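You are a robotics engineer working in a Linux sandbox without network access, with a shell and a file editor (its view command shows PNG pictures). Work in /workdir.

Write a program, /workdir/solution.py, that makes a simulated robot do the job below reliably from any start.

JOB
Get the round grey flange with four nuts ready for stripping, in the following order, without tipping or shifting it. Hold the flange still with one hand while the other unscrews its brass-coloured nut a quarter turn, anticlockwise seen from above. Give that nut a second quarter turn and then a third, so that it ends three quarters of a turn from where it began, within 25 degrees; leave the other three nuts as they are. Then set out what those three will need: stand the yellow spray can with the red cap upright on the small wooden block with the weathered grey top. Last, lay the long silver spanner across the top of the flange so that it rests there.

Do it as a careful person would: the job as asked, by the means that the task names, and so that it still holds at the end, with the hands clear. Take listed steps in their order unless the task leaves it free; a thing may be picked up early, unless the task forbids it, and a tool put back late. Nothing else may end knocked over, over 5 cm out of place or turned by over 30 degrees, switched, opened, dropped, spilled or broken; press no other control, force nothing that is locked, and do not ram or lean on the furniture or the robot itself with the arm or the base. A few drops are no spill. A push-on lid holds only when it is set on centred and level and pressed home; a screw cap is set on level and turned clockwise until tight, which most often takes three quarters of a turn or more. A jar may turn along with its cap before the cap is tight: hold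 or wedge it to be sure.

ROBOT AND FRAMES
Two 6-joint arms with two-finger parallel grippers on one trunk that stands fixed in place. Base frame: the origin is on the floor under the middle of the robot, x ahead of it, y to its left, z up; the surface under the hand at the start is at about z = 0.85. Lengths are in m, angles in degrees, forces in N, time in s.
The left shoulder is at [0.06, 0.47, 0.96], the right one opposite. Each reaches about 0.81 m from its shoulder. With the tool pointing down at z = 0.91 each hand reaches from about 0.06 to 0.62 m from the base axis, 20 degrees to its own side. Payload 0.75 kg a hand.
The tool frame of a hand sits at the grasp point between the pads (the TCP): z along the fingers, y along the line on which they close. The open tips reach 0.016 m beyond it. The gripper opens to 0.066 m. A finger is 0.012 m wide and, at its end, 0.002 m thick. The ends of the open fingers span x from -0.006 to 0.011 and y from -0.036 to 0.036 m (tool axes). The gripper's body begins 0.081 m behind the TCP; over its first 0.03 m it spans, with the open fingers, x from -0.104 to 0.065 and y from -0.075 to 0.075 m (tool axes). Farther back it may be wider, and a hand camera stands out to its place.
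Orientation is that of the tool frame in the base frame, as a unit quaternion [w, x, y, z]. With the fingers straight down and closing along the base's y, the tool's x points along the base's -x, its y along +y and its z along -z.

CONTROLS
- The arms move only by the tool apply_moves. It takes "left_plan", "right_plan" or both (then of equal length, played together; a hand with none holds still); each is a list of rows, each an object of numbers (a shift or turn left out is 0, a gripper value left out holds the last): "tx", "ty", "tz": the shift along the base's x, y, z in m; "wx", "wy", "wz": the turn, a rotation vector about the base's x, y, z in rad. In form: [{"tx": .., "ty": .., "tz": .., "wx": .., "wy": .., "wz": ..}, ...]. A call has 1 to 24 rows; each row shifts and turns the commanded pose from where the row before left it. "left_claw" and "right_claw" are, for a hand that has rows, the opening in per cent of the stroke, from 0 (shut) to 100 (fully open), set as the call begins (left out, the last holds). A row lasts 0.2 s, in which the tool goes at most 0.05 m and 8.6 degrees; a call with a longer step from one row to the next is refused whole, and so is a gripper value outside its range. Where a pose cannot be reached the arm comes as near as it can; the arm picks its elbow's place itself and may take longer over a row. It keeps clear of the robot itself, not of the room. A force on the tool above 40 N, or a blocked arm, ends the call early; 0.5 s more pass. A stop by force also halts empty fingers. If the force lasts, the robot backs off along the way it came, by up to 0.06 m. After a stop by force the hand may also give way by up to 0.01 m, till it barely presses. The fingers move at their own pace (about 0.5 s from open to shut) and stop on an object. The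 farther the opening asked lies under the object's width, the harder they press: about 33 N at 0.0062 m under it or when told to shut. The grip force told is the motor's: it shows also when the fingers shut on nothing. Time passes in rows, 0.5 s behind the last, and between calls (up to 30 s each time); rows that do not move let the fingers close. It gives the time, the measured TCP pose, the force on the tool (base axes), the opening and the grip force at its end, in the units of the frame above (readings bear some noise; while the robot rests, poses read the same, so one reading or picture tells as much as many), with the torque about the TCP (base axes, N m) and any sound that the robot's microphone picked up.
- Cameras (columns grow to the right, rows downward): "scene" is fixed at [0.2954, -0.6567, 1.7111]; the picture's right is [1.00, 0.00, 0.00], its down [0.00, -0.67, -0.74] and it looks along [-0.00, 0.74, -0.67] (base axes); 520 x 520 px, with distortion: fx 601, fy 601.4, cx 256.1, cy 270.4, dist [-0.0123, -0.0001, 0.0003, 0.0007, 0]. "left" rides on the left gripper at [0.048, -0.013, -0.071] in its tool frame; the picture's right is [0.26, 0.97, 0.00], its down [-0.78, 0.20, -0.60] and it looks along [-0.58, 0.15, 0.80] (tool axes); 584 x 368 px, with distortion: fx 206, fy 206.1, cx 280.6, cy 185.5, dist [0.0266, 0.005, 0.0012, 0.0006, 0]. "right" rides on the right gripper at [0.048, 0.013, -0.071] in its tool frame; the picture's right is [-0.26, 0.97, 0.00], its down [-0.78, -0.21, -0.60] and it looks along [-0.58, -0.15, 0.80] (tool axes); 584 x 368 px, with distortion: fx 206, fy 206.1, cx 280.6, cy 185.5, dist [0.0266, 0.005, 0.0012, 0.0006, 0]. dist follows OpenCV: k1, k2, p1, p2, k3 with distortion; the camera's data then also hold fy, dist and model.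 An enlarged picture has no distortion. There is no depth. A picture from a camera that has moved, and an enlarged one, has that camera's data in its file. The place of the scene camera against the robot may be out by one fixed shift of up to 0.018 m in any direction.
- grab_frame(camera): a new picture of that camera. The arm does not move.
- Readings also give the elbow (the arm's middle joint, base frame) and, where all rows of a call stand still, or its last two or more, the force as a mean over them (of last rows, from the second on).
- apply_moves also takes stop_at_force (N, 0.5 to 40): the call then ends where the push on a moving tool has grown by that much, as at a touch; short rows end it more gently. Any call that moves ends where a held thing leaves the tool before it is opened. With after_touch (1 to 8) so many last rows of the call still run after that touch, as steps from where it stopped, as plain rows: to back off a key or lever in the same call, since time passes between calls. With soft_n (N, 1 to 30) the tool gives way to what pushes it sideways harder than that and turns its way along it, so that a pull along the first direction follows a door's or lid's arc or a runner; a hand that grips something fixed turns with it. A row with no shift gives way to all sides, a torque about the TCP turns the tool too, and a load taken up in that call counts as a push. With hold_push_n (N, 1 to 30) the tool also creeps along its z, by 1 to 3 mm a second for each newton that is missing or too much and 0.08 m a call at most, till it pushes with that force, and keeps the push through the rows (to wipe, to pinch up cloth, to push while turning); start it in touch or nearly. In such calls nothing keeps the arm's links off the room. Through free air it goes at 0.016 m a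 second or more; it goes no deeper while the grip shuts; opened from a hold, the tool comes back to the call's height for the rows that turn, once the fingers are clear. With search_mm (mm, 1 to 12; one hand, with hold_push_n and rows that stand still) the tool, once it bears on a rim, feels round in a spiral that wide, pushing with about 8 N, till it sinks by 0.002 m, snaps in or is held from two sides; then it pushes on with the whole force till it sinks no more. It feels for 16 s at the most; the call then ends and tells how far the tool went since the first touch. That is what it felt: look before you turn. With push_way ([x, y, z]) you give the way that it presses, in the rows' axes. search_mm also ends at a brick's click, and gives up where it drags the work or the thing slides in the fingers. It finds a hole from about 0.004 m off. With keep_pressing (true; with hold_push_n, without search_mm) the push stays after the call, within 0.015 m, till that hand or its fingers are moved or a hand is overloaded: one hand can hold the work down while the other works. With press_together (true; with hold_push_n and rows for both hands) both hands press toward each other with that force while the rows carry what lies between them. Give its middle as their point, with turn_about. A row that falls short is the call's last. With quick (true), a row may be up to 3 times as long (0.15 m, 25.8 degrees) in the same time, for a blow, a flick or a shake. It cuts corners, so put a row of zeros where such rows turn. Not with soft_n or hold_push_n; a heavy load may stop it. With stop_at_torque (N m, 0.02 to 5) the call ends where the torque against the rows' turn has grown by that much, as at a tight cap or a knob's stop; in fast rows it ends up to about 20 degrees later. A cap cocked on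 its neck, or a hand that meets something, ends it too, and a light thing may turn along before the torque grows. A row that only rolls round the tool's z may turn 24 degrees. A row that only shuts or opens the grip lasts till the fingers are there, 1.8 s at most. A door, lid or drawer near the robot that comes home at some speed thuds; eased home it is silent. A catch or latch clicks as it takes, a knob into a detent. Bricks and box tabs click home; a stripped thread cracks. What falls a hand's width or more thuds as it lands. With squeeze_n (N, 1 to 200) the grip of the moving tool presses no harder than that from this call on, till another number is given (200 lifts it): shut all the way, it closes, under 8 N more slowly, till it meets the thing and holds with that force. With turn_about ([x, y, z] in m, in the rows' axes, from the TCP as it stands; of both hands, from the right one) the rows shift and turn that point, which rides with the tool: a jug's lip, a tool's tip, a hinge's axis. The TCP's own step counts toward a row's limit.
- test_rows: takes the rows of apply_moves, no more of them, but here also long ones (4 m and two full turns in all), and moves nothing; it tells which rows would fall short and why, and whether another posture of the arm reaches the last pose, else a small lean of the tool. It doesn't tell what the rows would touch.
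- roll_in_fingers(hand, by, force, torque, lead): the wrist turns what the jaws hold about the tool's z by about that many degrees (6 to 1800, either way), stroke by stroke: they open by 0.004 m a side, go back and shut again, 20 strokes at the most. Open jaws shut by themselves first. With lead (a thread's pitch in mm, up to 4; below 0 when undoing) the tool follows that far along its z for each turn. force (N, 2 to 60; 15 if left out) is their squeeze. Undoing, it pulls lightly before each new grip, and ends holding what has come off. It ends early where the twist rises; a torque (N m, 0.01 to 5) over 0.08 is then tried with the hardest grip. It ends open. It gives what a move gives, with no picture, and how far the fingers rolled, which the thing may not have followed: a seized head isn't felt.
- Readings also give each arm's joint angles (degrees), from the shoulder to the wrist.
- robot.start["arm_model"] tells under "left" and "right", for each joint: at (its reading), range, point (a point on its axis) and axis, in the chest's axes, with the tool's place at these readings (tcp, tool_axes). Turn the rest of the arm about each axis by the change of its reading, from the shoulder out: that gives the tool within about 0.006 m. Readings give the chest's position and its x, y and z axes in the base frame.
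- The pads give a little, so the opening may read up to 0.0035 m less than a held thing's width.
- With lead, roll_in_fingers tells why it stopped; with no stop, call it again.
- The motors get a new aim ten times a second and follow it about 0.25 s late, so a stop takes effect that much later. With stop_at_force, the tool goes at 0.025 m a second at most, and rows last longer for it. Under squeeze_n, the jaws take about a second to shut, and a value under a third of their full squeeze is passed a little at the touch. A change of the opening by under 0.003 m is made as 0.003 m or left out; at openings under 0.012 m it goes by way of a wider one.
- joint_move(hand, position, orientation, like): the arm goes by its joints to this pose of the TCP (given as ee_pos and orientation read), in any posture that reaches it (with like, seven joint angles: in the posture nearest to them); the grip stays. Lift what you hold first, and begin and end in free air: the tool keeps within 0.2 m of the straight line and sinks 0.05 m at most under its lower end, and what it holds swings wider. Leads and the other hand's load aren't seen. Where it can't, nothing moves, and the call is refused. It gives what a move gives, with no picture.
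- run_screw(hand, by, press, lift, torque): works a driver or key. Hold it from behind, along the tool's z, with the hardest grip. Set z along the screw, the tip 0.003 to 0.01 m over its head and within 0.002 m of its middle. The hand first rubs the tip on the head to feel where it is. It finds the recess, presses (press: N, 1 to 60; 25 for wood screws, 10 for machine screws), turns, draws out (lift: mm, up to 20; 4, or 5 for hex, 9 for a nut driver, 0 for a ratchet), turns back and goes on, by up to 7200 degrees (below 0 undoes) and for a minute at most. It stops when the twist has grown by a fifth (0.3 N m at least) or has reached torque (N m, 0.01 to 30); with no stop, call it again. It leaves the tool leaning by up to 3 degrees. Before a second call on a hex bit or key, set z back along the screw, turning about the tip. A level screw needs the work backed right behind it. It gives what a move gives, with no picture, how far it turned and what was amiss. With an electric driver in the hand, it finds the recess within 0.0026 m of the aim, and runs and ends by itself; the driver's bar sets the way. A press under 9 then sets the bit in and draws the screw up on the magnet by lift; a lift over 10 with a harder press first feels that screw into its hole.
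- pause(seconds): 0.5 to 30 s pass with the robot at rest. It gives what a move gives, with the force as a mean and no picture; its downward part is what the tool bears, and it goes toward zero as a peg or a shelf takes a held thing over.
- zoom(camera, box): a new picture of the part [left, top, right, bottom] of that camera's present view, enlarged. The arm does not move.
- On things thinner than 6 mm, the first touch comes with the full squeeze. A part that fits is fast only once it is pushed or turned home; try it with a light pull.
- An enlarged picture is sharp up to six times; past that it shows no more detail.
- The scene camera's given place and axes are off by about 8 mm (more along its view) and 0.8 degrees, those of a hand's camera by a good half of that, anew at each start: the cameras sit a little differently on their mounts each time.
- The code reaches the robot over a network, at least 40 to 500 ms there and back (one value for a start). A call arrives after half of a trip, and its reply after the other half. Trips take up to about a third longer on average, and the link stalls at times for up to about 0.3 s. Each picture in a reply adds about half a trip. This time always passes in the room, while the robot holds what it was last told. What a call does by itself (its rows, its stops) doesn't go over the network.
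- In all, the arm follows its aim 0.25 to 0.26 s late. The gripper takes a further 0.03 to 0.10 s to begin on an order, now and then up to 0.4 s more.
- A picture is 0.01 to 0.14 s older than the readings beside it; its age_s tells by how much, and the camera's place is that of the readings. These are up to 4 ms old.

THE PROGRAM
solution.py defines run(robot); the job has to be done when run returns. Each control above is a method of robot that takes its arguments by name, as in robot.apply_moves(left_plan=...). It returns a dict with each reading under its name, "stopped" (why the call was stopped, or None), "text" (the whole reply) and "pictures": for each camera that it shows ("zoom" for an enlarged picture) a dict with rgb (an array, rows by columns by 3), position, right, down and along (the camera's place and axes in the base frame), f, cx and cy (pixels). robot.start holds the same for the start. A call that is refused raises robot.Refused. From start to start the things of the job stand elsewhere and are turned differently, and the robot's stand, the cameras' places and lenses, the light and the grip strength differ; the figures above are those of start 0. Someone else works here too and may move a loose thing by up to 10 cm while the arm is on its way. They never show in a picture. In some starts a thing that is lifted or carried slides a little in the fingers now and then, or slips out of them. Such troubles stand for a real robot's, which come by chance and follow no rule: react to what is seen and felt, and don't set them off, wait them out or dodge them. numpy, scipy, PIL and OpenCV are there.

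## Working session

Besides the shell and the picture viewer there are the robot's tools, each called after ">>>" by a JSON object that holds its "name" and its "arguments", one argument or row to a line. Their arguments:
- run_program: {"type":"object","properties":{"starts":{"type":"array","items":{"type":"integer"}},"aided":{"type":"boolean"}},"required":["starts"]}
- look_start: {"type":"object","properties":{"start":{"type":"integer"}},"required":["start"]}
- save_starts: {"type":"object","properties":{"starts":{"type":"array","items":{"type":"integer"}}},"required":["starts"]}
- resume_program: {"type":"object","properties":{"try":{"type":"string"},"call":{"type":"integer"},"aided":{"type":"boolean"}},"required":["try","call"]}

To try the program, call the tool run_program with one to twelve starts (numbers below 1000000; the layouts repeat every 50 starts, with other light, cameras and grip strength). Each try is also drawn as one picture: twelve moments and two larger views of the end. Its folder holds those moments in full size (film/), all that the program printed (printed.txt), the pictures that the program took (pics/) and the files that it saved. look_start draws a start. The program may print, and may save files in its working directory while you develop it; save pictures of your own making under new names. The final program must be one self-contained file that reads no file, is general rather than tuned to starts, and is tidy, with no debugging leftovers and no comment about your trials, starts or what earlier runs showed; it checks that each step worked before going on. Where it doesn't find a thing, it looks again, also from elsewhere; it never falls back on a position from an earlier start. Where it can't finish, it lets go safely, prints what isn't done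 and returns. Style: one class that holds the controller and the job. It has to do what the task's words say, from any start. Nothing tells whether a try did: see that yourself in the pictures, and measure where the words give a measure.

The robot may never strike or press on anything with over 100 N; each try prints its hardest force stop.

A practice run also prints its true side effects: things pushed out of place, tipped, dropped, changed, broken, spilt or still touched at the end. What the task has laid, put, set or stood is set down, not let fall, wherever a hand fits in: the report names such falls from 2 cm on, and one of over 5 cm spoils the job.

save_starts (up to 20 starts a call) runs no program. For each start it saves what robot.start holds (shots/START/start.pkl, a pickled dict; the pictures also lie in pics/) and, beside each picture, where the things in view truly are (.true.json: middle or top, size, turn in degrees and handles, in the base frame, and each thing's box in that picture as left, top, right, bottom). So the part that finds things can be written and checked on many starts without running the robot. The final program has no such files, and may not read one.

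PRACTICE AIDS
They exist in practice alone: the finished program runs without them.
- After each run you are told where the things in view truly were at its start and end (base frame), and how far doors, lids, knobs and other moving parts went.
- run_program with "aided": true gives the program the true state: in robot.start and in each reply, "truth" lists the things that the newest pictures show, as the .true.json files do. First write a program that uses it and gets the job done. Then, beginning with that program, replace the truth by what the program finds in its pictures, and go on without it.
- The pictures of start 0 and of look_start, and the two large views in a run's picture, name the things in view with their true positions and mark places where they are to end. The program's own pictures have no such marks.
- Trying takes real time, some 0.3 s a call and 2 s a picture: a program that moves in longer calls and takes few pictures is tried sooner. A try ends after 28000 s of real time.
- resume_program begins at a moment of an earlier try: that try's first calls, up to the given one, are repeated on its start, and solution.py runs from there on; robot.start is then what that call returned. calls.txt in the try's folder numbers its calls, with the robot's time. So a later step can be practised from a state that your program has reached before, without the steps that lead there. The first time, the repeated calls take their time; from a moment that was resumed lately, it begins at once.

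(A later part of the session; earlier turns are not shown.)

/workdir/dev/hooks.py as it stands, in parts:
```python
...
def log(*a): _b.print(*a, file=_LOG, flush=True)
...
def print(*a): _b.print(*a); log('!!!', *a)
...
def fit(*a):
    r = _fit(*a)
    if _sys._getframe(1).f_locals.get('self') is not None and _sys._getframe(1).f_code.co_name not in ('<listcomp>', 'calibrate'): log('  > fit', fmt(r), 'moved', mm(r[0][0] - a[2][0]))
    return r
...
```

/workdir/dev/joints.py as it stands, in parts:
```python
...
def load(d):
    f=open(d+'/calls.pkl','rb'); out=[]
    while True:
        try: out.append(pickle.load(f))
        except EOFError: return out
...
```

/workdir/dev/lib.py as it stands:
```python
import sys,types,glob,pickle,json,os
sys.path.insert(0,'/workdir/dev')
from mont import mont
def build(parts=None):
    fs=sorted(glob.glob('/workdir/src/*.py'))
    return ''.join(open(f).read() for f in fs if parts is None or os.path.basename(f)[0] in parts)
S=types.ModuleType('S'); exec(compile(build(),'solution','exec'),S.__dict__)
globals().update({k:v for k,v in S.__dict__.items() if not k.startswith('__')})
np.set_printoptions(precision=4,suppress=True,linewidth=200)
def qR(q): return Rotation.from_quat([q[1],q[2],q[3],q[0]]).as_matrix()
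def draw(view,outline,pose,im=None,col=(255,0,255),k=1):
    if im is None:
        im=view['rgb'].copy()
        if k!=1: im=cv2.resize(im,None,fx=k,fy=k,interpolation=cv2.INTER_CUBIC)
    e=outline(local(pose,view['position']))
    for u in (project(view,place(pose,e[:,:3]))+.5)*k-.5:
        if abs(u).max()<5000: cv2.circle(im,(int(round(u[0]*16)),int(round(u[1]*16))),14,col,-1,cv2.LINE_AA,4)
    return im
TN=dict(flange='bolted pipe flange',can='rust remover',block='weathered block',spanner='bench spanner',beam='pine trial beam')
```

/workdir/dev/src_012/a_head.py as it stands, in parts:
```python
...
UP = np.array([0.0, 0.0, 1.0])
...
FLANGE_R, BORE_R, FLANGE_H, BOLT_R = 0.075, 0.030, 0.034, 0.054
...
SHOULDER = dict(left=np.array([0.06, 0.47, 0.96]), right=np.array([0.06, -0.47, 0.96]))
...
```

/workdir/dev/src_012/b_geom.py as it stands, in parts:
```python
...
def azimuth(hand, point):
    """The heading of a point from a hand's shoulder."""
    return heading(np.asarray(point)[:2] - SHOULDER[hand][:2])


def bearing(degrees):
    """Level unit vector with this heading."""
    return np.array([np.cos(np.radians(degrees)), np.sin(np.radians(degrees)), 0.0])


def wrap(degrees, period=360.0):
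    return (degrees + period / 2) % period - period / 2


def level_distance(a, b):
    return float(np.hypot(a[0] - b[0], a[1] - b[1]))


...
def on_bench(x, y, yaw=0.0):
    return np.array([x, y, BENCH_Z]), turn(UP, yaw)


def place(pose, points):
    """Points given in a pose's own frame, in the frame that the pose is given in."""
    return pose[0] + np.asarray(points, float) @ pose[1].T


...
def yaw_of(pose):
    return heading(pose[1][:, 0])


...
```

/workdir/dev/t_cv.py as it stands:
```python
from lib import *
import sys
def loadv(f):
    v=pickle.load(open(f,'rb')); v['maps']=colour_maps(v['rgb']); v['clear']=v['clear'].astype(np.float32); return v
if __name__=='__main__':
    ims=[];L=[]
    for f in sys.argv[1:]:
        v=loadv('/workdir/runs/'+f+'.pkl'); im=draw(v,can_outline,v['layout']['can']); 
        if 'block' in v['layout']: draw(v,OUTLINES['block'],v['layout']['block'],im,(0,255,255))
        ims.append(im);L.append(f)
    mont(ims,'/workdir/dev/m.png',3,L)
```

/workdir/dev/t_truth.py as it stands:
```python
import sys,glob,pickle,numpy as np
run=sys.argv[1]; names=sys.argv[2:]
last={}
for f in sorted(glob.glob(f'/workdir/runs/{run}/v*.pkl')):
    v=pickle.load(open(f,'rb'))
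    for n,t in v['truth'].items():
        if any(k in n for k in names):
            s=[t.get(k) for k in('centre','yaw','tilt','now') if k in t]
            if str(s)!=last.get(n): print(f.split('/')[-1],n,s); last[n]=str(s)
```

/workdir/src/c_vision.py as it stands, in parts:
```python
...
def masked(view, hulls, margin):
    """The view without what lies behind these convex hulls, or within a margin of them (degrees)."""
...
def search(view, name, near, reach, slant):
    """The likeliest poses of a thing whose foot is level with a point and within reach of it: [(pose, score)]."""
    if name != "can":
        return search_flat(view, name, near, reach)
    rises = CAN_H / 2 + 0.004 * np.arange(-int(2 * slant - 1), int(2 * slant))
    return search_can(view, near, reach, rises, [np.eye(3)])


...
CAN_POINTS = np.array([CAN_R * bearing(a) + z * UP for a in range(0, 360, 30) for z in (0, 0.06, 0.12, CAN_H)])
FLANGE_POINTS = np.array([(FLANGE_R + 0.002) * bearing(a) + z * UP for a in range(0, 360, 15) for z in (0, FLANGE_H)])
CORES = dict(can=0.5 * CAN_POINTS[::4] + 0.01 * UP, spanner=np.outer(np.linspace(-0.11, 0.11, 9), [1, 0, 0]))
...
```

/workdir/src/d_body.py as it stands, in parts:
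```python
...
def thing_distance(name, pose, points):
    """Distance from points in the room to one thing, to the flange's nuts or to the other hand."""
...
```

View /workdir/dev/m.png

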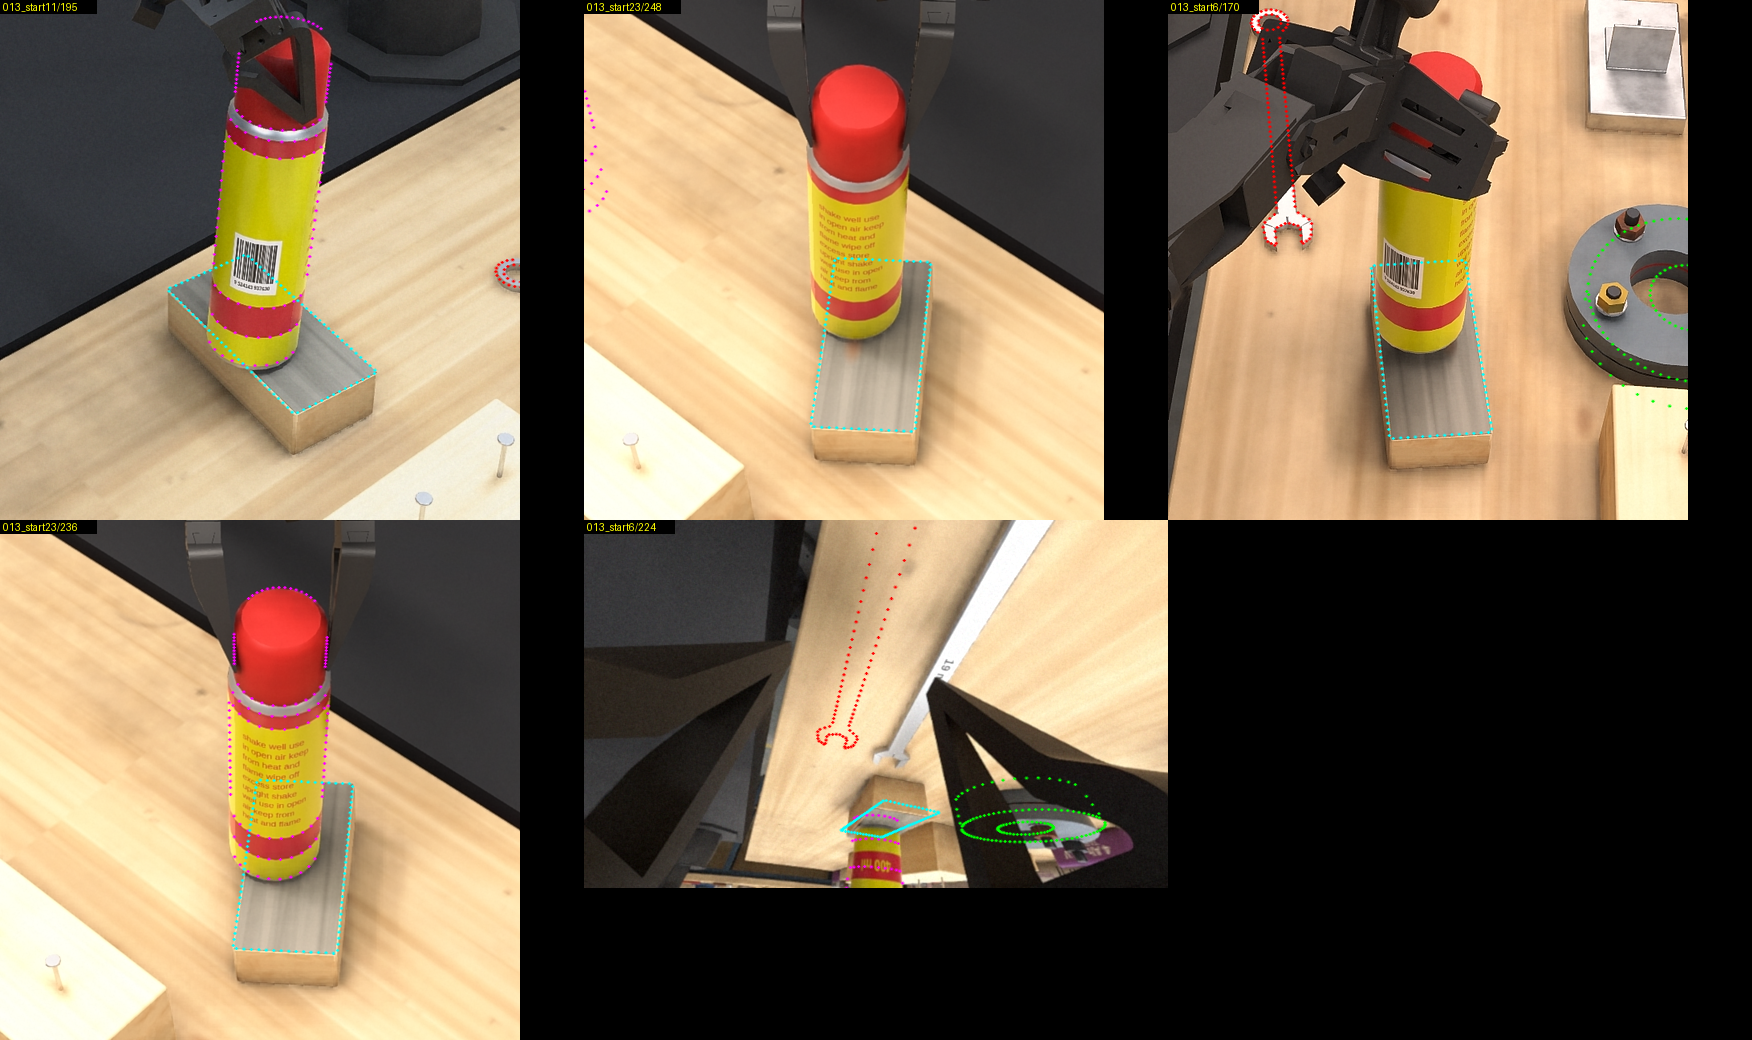

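```bash
cd /workdir/dev; cat > t_sp.py <<'E'
from t_cv import *
from multiprocessing import Pool
import re
def cands(v,lay,near,reach,slant):
    hulls=[place(lay[o],p) for o,p in [('can',CAN_POINTS),('flange',FLANGE_POINTS)] if o in lay]
    v=masked(v,hulls,0); c=search(v,'spanner',on_bench(*near[:2])[0],reach,slant)
    c=[(p,s) for p,s in c if thing_distance('flange',lay['flange'],place(p,CORES['spanner'])).min()>0]
    c+=search(v,'spanner',lay['flange'][0]+FLANGE_H*UP,.07,slant)
    out=[]
    for p,s in c:
        f,sup,vis=fit(v,spanner_outline,p,[.02,.02,.004*slant,slant,slant,8],.008); out.append((f,s,sup,vis))
    return out
def one(f):
    v=loadv(f); lay=v['layout']; T=v['truth'].get('bench spanner')
    if 'flange' not in lay or T is None: return
    t=np.array(T['centre'])
    r=cands(v,lay,(.45,0),.62,.8)
    m=lambda x:(x[2]*min(1,x[3]/.4)+x[1])/2
    ok=lambda x:level_distance(x[0][0],t)<.045 and abs(wrap(yaw_of(x[0])-T['yaw'],180))<6
    b=lambda L:'%.2f (s%.2f e%.2f v%.2f)'%(m(max(L,key=m)),*max(L,key=m)[1:]) if L else 'none'
    return f[14:-10]+' z%.0f'%(t[2]*1000)+' true '+b([x for x in r if ok(x)])+' false '+b([x for x in r if not ok(x)])
if __name__=='__main__':
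    fs=[]
    for run in sorted(glob.glob('/workdir/runs/01[23]_*')):
        L=open(run+'/log.txt').read().split('\n'); seen=set()
        for f in sorted(glob.glob(run+'/v*_scene.pkl')):
            v=pickle.load(open(f,'rb'))
            if v['f']>750 or 'spanner' not in v['layout'] or 'bench spanner' not in v['truth']: continue
            key=(str(v['truth']['bench spanner']['centre']),v['layout']['can'][0][2]>.87)
            if key in seen: continue
            seen.add(key); fs.append(f)
    for s in Pool(2).imap(one,fs):
        if s: print(s)
E
export OMP_NUM_THREADS=1; time python3 t_sp.py
```

```text
Traceback (most recent call last):
  File "/workdir/dev/t_sp.py", line 29, in <module>
    key=(str(v['truth']['bench spanner']['centre']),v['layout']['can'][0][2]>.87)
                                                    ~~~~~~~~~~~^^^^^^^
KeyError: 'can'

real	0m0.401s
user	0m0.336s
sys	0m0.053s
```

```bash
cd /workdir/dev; sed -i "s/or 'spanner' not in v\['layout'\] or/or 'spanner' not in v['layout'] or 'can' not in v['layout'] or/" t_sp.py; export OMP_NUM_THREADS=1; time python3 t_sp.py
```

```text
012_start0/v007 z853 true 0.93 (s0.95 e0.91 v1.00) false 0.64 (s0.74 e0.54 v1.00)
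012_start0/v390 z853 true none false 0.65 (s0.73 e0.56 v0.50)
012_start0/v433 z887 true none false 0.64 (s0.89 e0.38 v0.48)
012_start1/v006 z853 true 0.93 (s0.89 e0.97 v1.00) false 0.59 (s0.66 e0.52 v1.00)
012_start1/v182 z853 true 0.94 (s0.91 e0.98 v1.00) false 0.41 (s0.61 e0.26 v0.33)
012_start1/v219 z887 true 0.67 (s0.38 e0.96 v0.52) false 0.51 (s0.56 e0.45 v0.80)
012_start2/v006 z853 true 0.96 (s0.94 e0.98 v0.98) false 0.62 (s0.68 e0.56 v0.69)
012_start2/v185 z853 true 0.96 (s0.94 e0.98 v0.98) false 0.63 (s0.68 e0.58 v0.70)
012_start2/v222 z887 true 0.67 (s0.47 e0.87 v0.58) false 0.46 (s0.78 e0.13 v0.49)
012_start3/v005 z853 true 0.92 (s0.92 e0.93 v1.00) false 0.50 (s0.58 e0.42 v1.00)
012_start3/v147 z853 true 0.92 (s0.92 e0.93 v1.00) false 0.40 (s0.70 e0.10 v0.42)
012_start3/v176 z853 true 0.91 (s0.93 e0.90 v1.00) false 0.40 (s0.70 e0.10 v0.43)
012_start3/v213 z887 true 0.67 (s0.40 e0.93 v0.54) false 0.43 (s0.51 e0.40 v0.36)
012_start4/v006 z853 true none false 0.43 (s0.75 e0.11 v0.52)
012_start4/v167 z853 true 0.94 (s0.89 e1.00 v1.00) false 0.53 (s0.61 e0.46 v1.00)
012_start4/v205 z887 true 0.74 (s0.53 e0.96 v0.58) false 0.44 (s0.76 e0.13 v0.49)
012_start7/v005 z853 true 0.76 (s0.75 e0.76 v1.00) false 0.60 (s0.71 e0.48 v1.00)
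012_start7/v187 z853 true 0.92 (s0.94 e0.90 v1.00) false 0.43 (s0.65 e0.22 v0.61)
013_start0/v007 z853 true 0.93 (s0.95 e0.91 v1.00) false 0.64 (s0.74 e0.54 v1.00)
013_start0/v221 z853 true 0.76 (s0.69 e0.83 v0.49) false 0.63 (s0.88 e0.38 v0.48)
013_start11/v005 z853 true 0.89 (s0.87 e0.92 v1.00) false 0.63 (s0.76 e0.50 v1.00)
013_start11/v226 z853 true 0.94 (s0.95 e0.94 v1.00) false 0.60 (s0.73 e0.48 v0.39)
013_start11/v254 z853 true 0.95 (s0.95 e0.94 v1.00) false 0.59 (s0.72 e0.46 v0.41)
013_start11/v288 z887 true 0.65 (s0.54 e0.76 v0.58) false 0.60 (s0.72 e0.48 v0.39)
013_start14/v006 z853 true 0.96 (s0.95 e0.98 v1.00) false 0.65 (s0.76 e0.55 v1.00)
013_start14/v212 z853 true 0.95 (s0.94 e0.97 v0.94) false 0.54 (s0.87 e0.21 v0.89)
013_start14/v254 z900 true none false 0.45 (s0.72 e0.19 v0.54)
013_start17/v006 z853 true none false 0.67 (s0.99 e0.35 v0.84)
013_start17/v177 z853 true 0.78 (s0.77 e0.78 v0.54) false 0.60 (s0.86 e0.33 v1.00)
013_start17/v203 z853 true 0.82 (s0.79 e0.86 v0.70) false 0.62 (s0.80 e0.44 v0.61)
013_start17/v242 z853 true 0.89 (s0.88 e0.90 v0.70) false 0.62 (s0.79 e0.44 v0.63)
013_start17/v266 z853 true none false 0.63 (s0.80 e0.46 v0.61)
013_start23/v005 z853 true 0.95 (s0.92 e0.99 v1.00) false 0.56 (s0.64 e0.49 v1.00)
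013_start23/v356 z853 true 0.90 (s0.81 e0.98 v1.00) false 0.44 (s0.71 e0.17 v0.40)
013_start23/v394 z887 true none false 0.44 (s0.71 e0.17 v0.40)
013_start26/v006 z853 true 0.90 (s0.93 e0.86 v1.00) false 0.51 (s0.59 e0.42 v1.00)
013_start26/v244 z853 true 0.89 (s0.91 e0.86 v1.00) false 0.37 (s0.65 e0.09 v0.77)
013_start26/v283 z887 true 0.72 (s0.48 e0.95 v0.53) false 0.37 (s0.65 e0.09 v0.77)
013_start6/v005 z853 true 0.97 (s0.94 e1.00 v1.00) false 0.67 (s0.88 e0.47 v0.47)
013_start6/v211 z853 true 0.95 (s0.89 e1.00 v1.00) false 0.66 (s0.87 e0.46 v0.47)
013_start6/v227 z853 true 0.94 (s1.00 e0.89 v0.73) false 0.70 (s0.86 e0.54 v0.78)
013_start6/v263 z887 true none false 0.65 (s0.87 e0.43 v0.48)
013_start7/v005 z853 true 0.77 (s0.76 e0.79 v1.00) false 0.60 (s0.72 e0.47 v1.00)
013_start7/v188 z853 true 0.92 (s0.94 e0.90 v1.00) false 0.45 (s0.65 e0.24 v0.65)
013_start7/v226 z887 true none false 0.45 (s0.64 e0.25 v0.69)
real	1m53.202s
user	3m33.343s
sys	0m5.293s
```

```bash
cd /workdir; python3 - <<'E'
import json,glob,numpy as np
from collections import defaultdict
D=defaultdict(list)
for i in range(35):
    T={}
    for f in glob.glob(f'shots/{i}/pics/*.true.json'):
        j=json.load(open(f)); j=j if isinstance(j,list) else j.get('things',j)
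        for t in j: T[t['name']]=t
    fl=np.array(T['bolted pipe flange']['centre'])
    for n,t in T.items():
        if 'centre' in t and 'size' in t and np.hypot(*(np.array(t['centre'])-fl)[:2])-max(t['size'][:2])/2<.17 and not any(k in n for k in('nut','flange')): D[n].append((i,t))
for n,l in D.items(): print(n,len(l),l[0][1]['centre'],l[0][1]['size'],l[0][1].get('yaw'),l[0][1].get('foot_top_z'))
E
```

```text
bench spanner 22 [0.397, 0.29, 0.853] [0.268, 0.039, 0.007] -76.0 [0.85, 0.857]
bracket with rivet 8 [0.53, 0.39, 0.885] [0.14, 0.08, 0.07] 90.0 [0.85, 0.92]
pine trial beam 18 [0.54, -0.19, 0.885] [0.42, 0.09, 0.07] 90.0 [0.85, 0.92]
weathered block 11 [0.395, -0.028, 0.87] [0.15, 0.07, 0.04] 136.0 [0.85, 0.89]
```

```bash
cd /workdir; cat > dev/t_hold.py <<'E'
from t_cv import *
import re
for run in sorted(glob.glob('/workdir/runs/01[2-9]_*')):
    L=open(run+'/log.txt').read().split('\n'); T=np.array(pickle.load(open(glob.glob(run+'/v001_scene.pkl')[0],'rb'))['truth']['bolted pipe flange']['centre']); out=[]
    u=bearing(azimuth('right',T))
    for i,l in enumerate(L):
        if 'level (right)' in l:
            p=np.array([float(x) for x in re.findall(r'-?\d+\.?\d*',l.split('[')[1])[:3]])/1000
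            out.append('%.0f'%((p-T)@u*1000)+L[i+1].split('skew')[1].replace(' rise ','').replace('.0','').strip())
    print(run[14:],'d%.0f'%(level_distance(T,SHOULDER['right'])*1000),' '.join(out[:3]))
E
python3 dev/t_hold.py; awk '/== hold_flange/{n++} n==2' runs/013_start23/log.txt | head -28 | grep -v "^    stops\|settle\|skew"| sed -e 's/ o \[[0-9.]*\] -\?[0-9]* / /; s/ 0d err/ err/; s/\.[0-9]\([] ]\)/\1/g' | cut -c1-130; python3 dev/t_truth.py 013_start23 weathered pine
```

```text
012_start0 d811 4[-1.4 3 3.5][-5.4] 4[-1.5 3 3.5][-5.4] 4[-1.5 3.1 3.5][-5.5]
012_start1 d808 3[-4.6 1.3 5.7][-5.4] 3[-4.3 1.2 5.7][-5.4]
012_start2 d753 4[4.2 0.4 -3.7][0.5] 4[4.2 0.6 -3.7][0.9]
012_start3 d762 1[-2.5 1.7 -0.6][-5.4] -0[-2.3 2 -0.6][-4.9]
012_start4 d753 7[2.9 -0.9 -1.1][-3] 6[3 -1 -1.1][-3.5]
012_start7 d768 2[6.7 -1.4 -4.3][-2.8] 2[6.5 -1.5 -4.3][-3.3]
013_start0 d811 4[-2 3.1 3.6][-6.3] 4[-2.3 3.1 3.6][-6.2]
013_start11 d863 -0[3.9 1.3 -2.6][-3.8] -0[4.1 1.2 -2.6][-3.8] 3[3.7 2.3 -0.9][-5.9]
013_start14 d808 0[-2.3 -2.2 1.4][3.9] -1[-2.4 -1.7 1.4][3.3]
013_start17 d747 0[0.8 -1.2 -1.7][4.5] 0[0.6 -1.4 -1.7][5.4]
013_start23 d859 8[2.3 -2.1 4.5][13.1] 9[2 -2.2 4.5][13] 8[2.1 -2.2 3.7][13.3]
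013_start26 d829 -2[2.1 0 -5][-0.6] -3[2.1 0.1 -5][-0.1]
013_start6 d779 3[-0.2 3.3 3.1][-7.6] 3[-0.1 3.5 3.1][-7.1]
013_start7 d768 2[6.7 -1.5 -4][-3] 2[6.6 -1.6 -3.9][-3.4]
== hold_flange
#72 t249 R1 right_claw=93 [417 34 999] cmd [0 0 0] err [0 -0 -4] rot 2 F [0 0 0] gap 62 0N 
#73 t254 R24 [502 179 970] cmd [86 144 -28] 120d err [-1 0 0] rot 0 F [-22 -30 -0] gap 62 0N 
#74 t256 R3 [504 180 956] cmd [2 1 -12] err [-0 -0 -1] rot 0 F [-22 -25 3] gap 62 0N 
  v075_right
  > fit (([553 242 849] yaw 135 tilt 0.8), 0.8649, 0.5692) moved [-3 1 -0]
  > level (right) -> ([554 242 850] yaw 135 tilt 0.0)
#76 t257 R4 [506 180 939] cmd [-1 1 -19] 1d err [3 -1 2] rot 0 F [-10 -12 4] gap 62 0N 
#77 t259 R3 [504 182 936] cmd [-3 1 -8] err [1 0 5] rot 0 F [6 5 6] gap 62 0N 
  v078_right
  > fit (([555 241 850] yaw 135 tilt 0.1), 0.9129, 0.6231) moved [0 -1 0]
  > level (right) -> ([555 241 850] yaw 135 tilt 0.0)
#79 t260 R3 [503 181 933] cmd [-0 -1 -14] err [0 0 11] rot 2 F [18 20 11] gap 62 0N 
#80 t262 R3 [504 181 936] cmd [-0 -0 -12] err [0 0 15] rot 3 F [19 16 16] gap 62 0N 
#81 t263 R3 [504 181 938] cmd [-0 -0 -14] err [0 0 16] rot 4 F [11 5 20] gap 62 0N 
#82 t264 R3 [506 181 940] cmd [-0 -0 -15] err [2 0 17] rot 5 F [-20 -15 28] gap 62 0N 
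v000_left.pkl weathered block [[0.367, 0.056, 0.87], 43.0, 0]
v013_right.pkl pine trial beam [[0.54, -0.14, 0.885], 90.0, 0]
v059_scene.pkl weathered block [[0.366, 0.057, 0.87], 42.0, 0]
v089_left.pkl weathered block [[0.357, 0.052, 0.87], 38.0, 0]
v158_left.pkl weathered block [[0.356, 0.052, 0.87], 38.0, 0]
v211_scene.pkl weathered block [[0.353, 0.047, 0.87], 37.0, 0]
```

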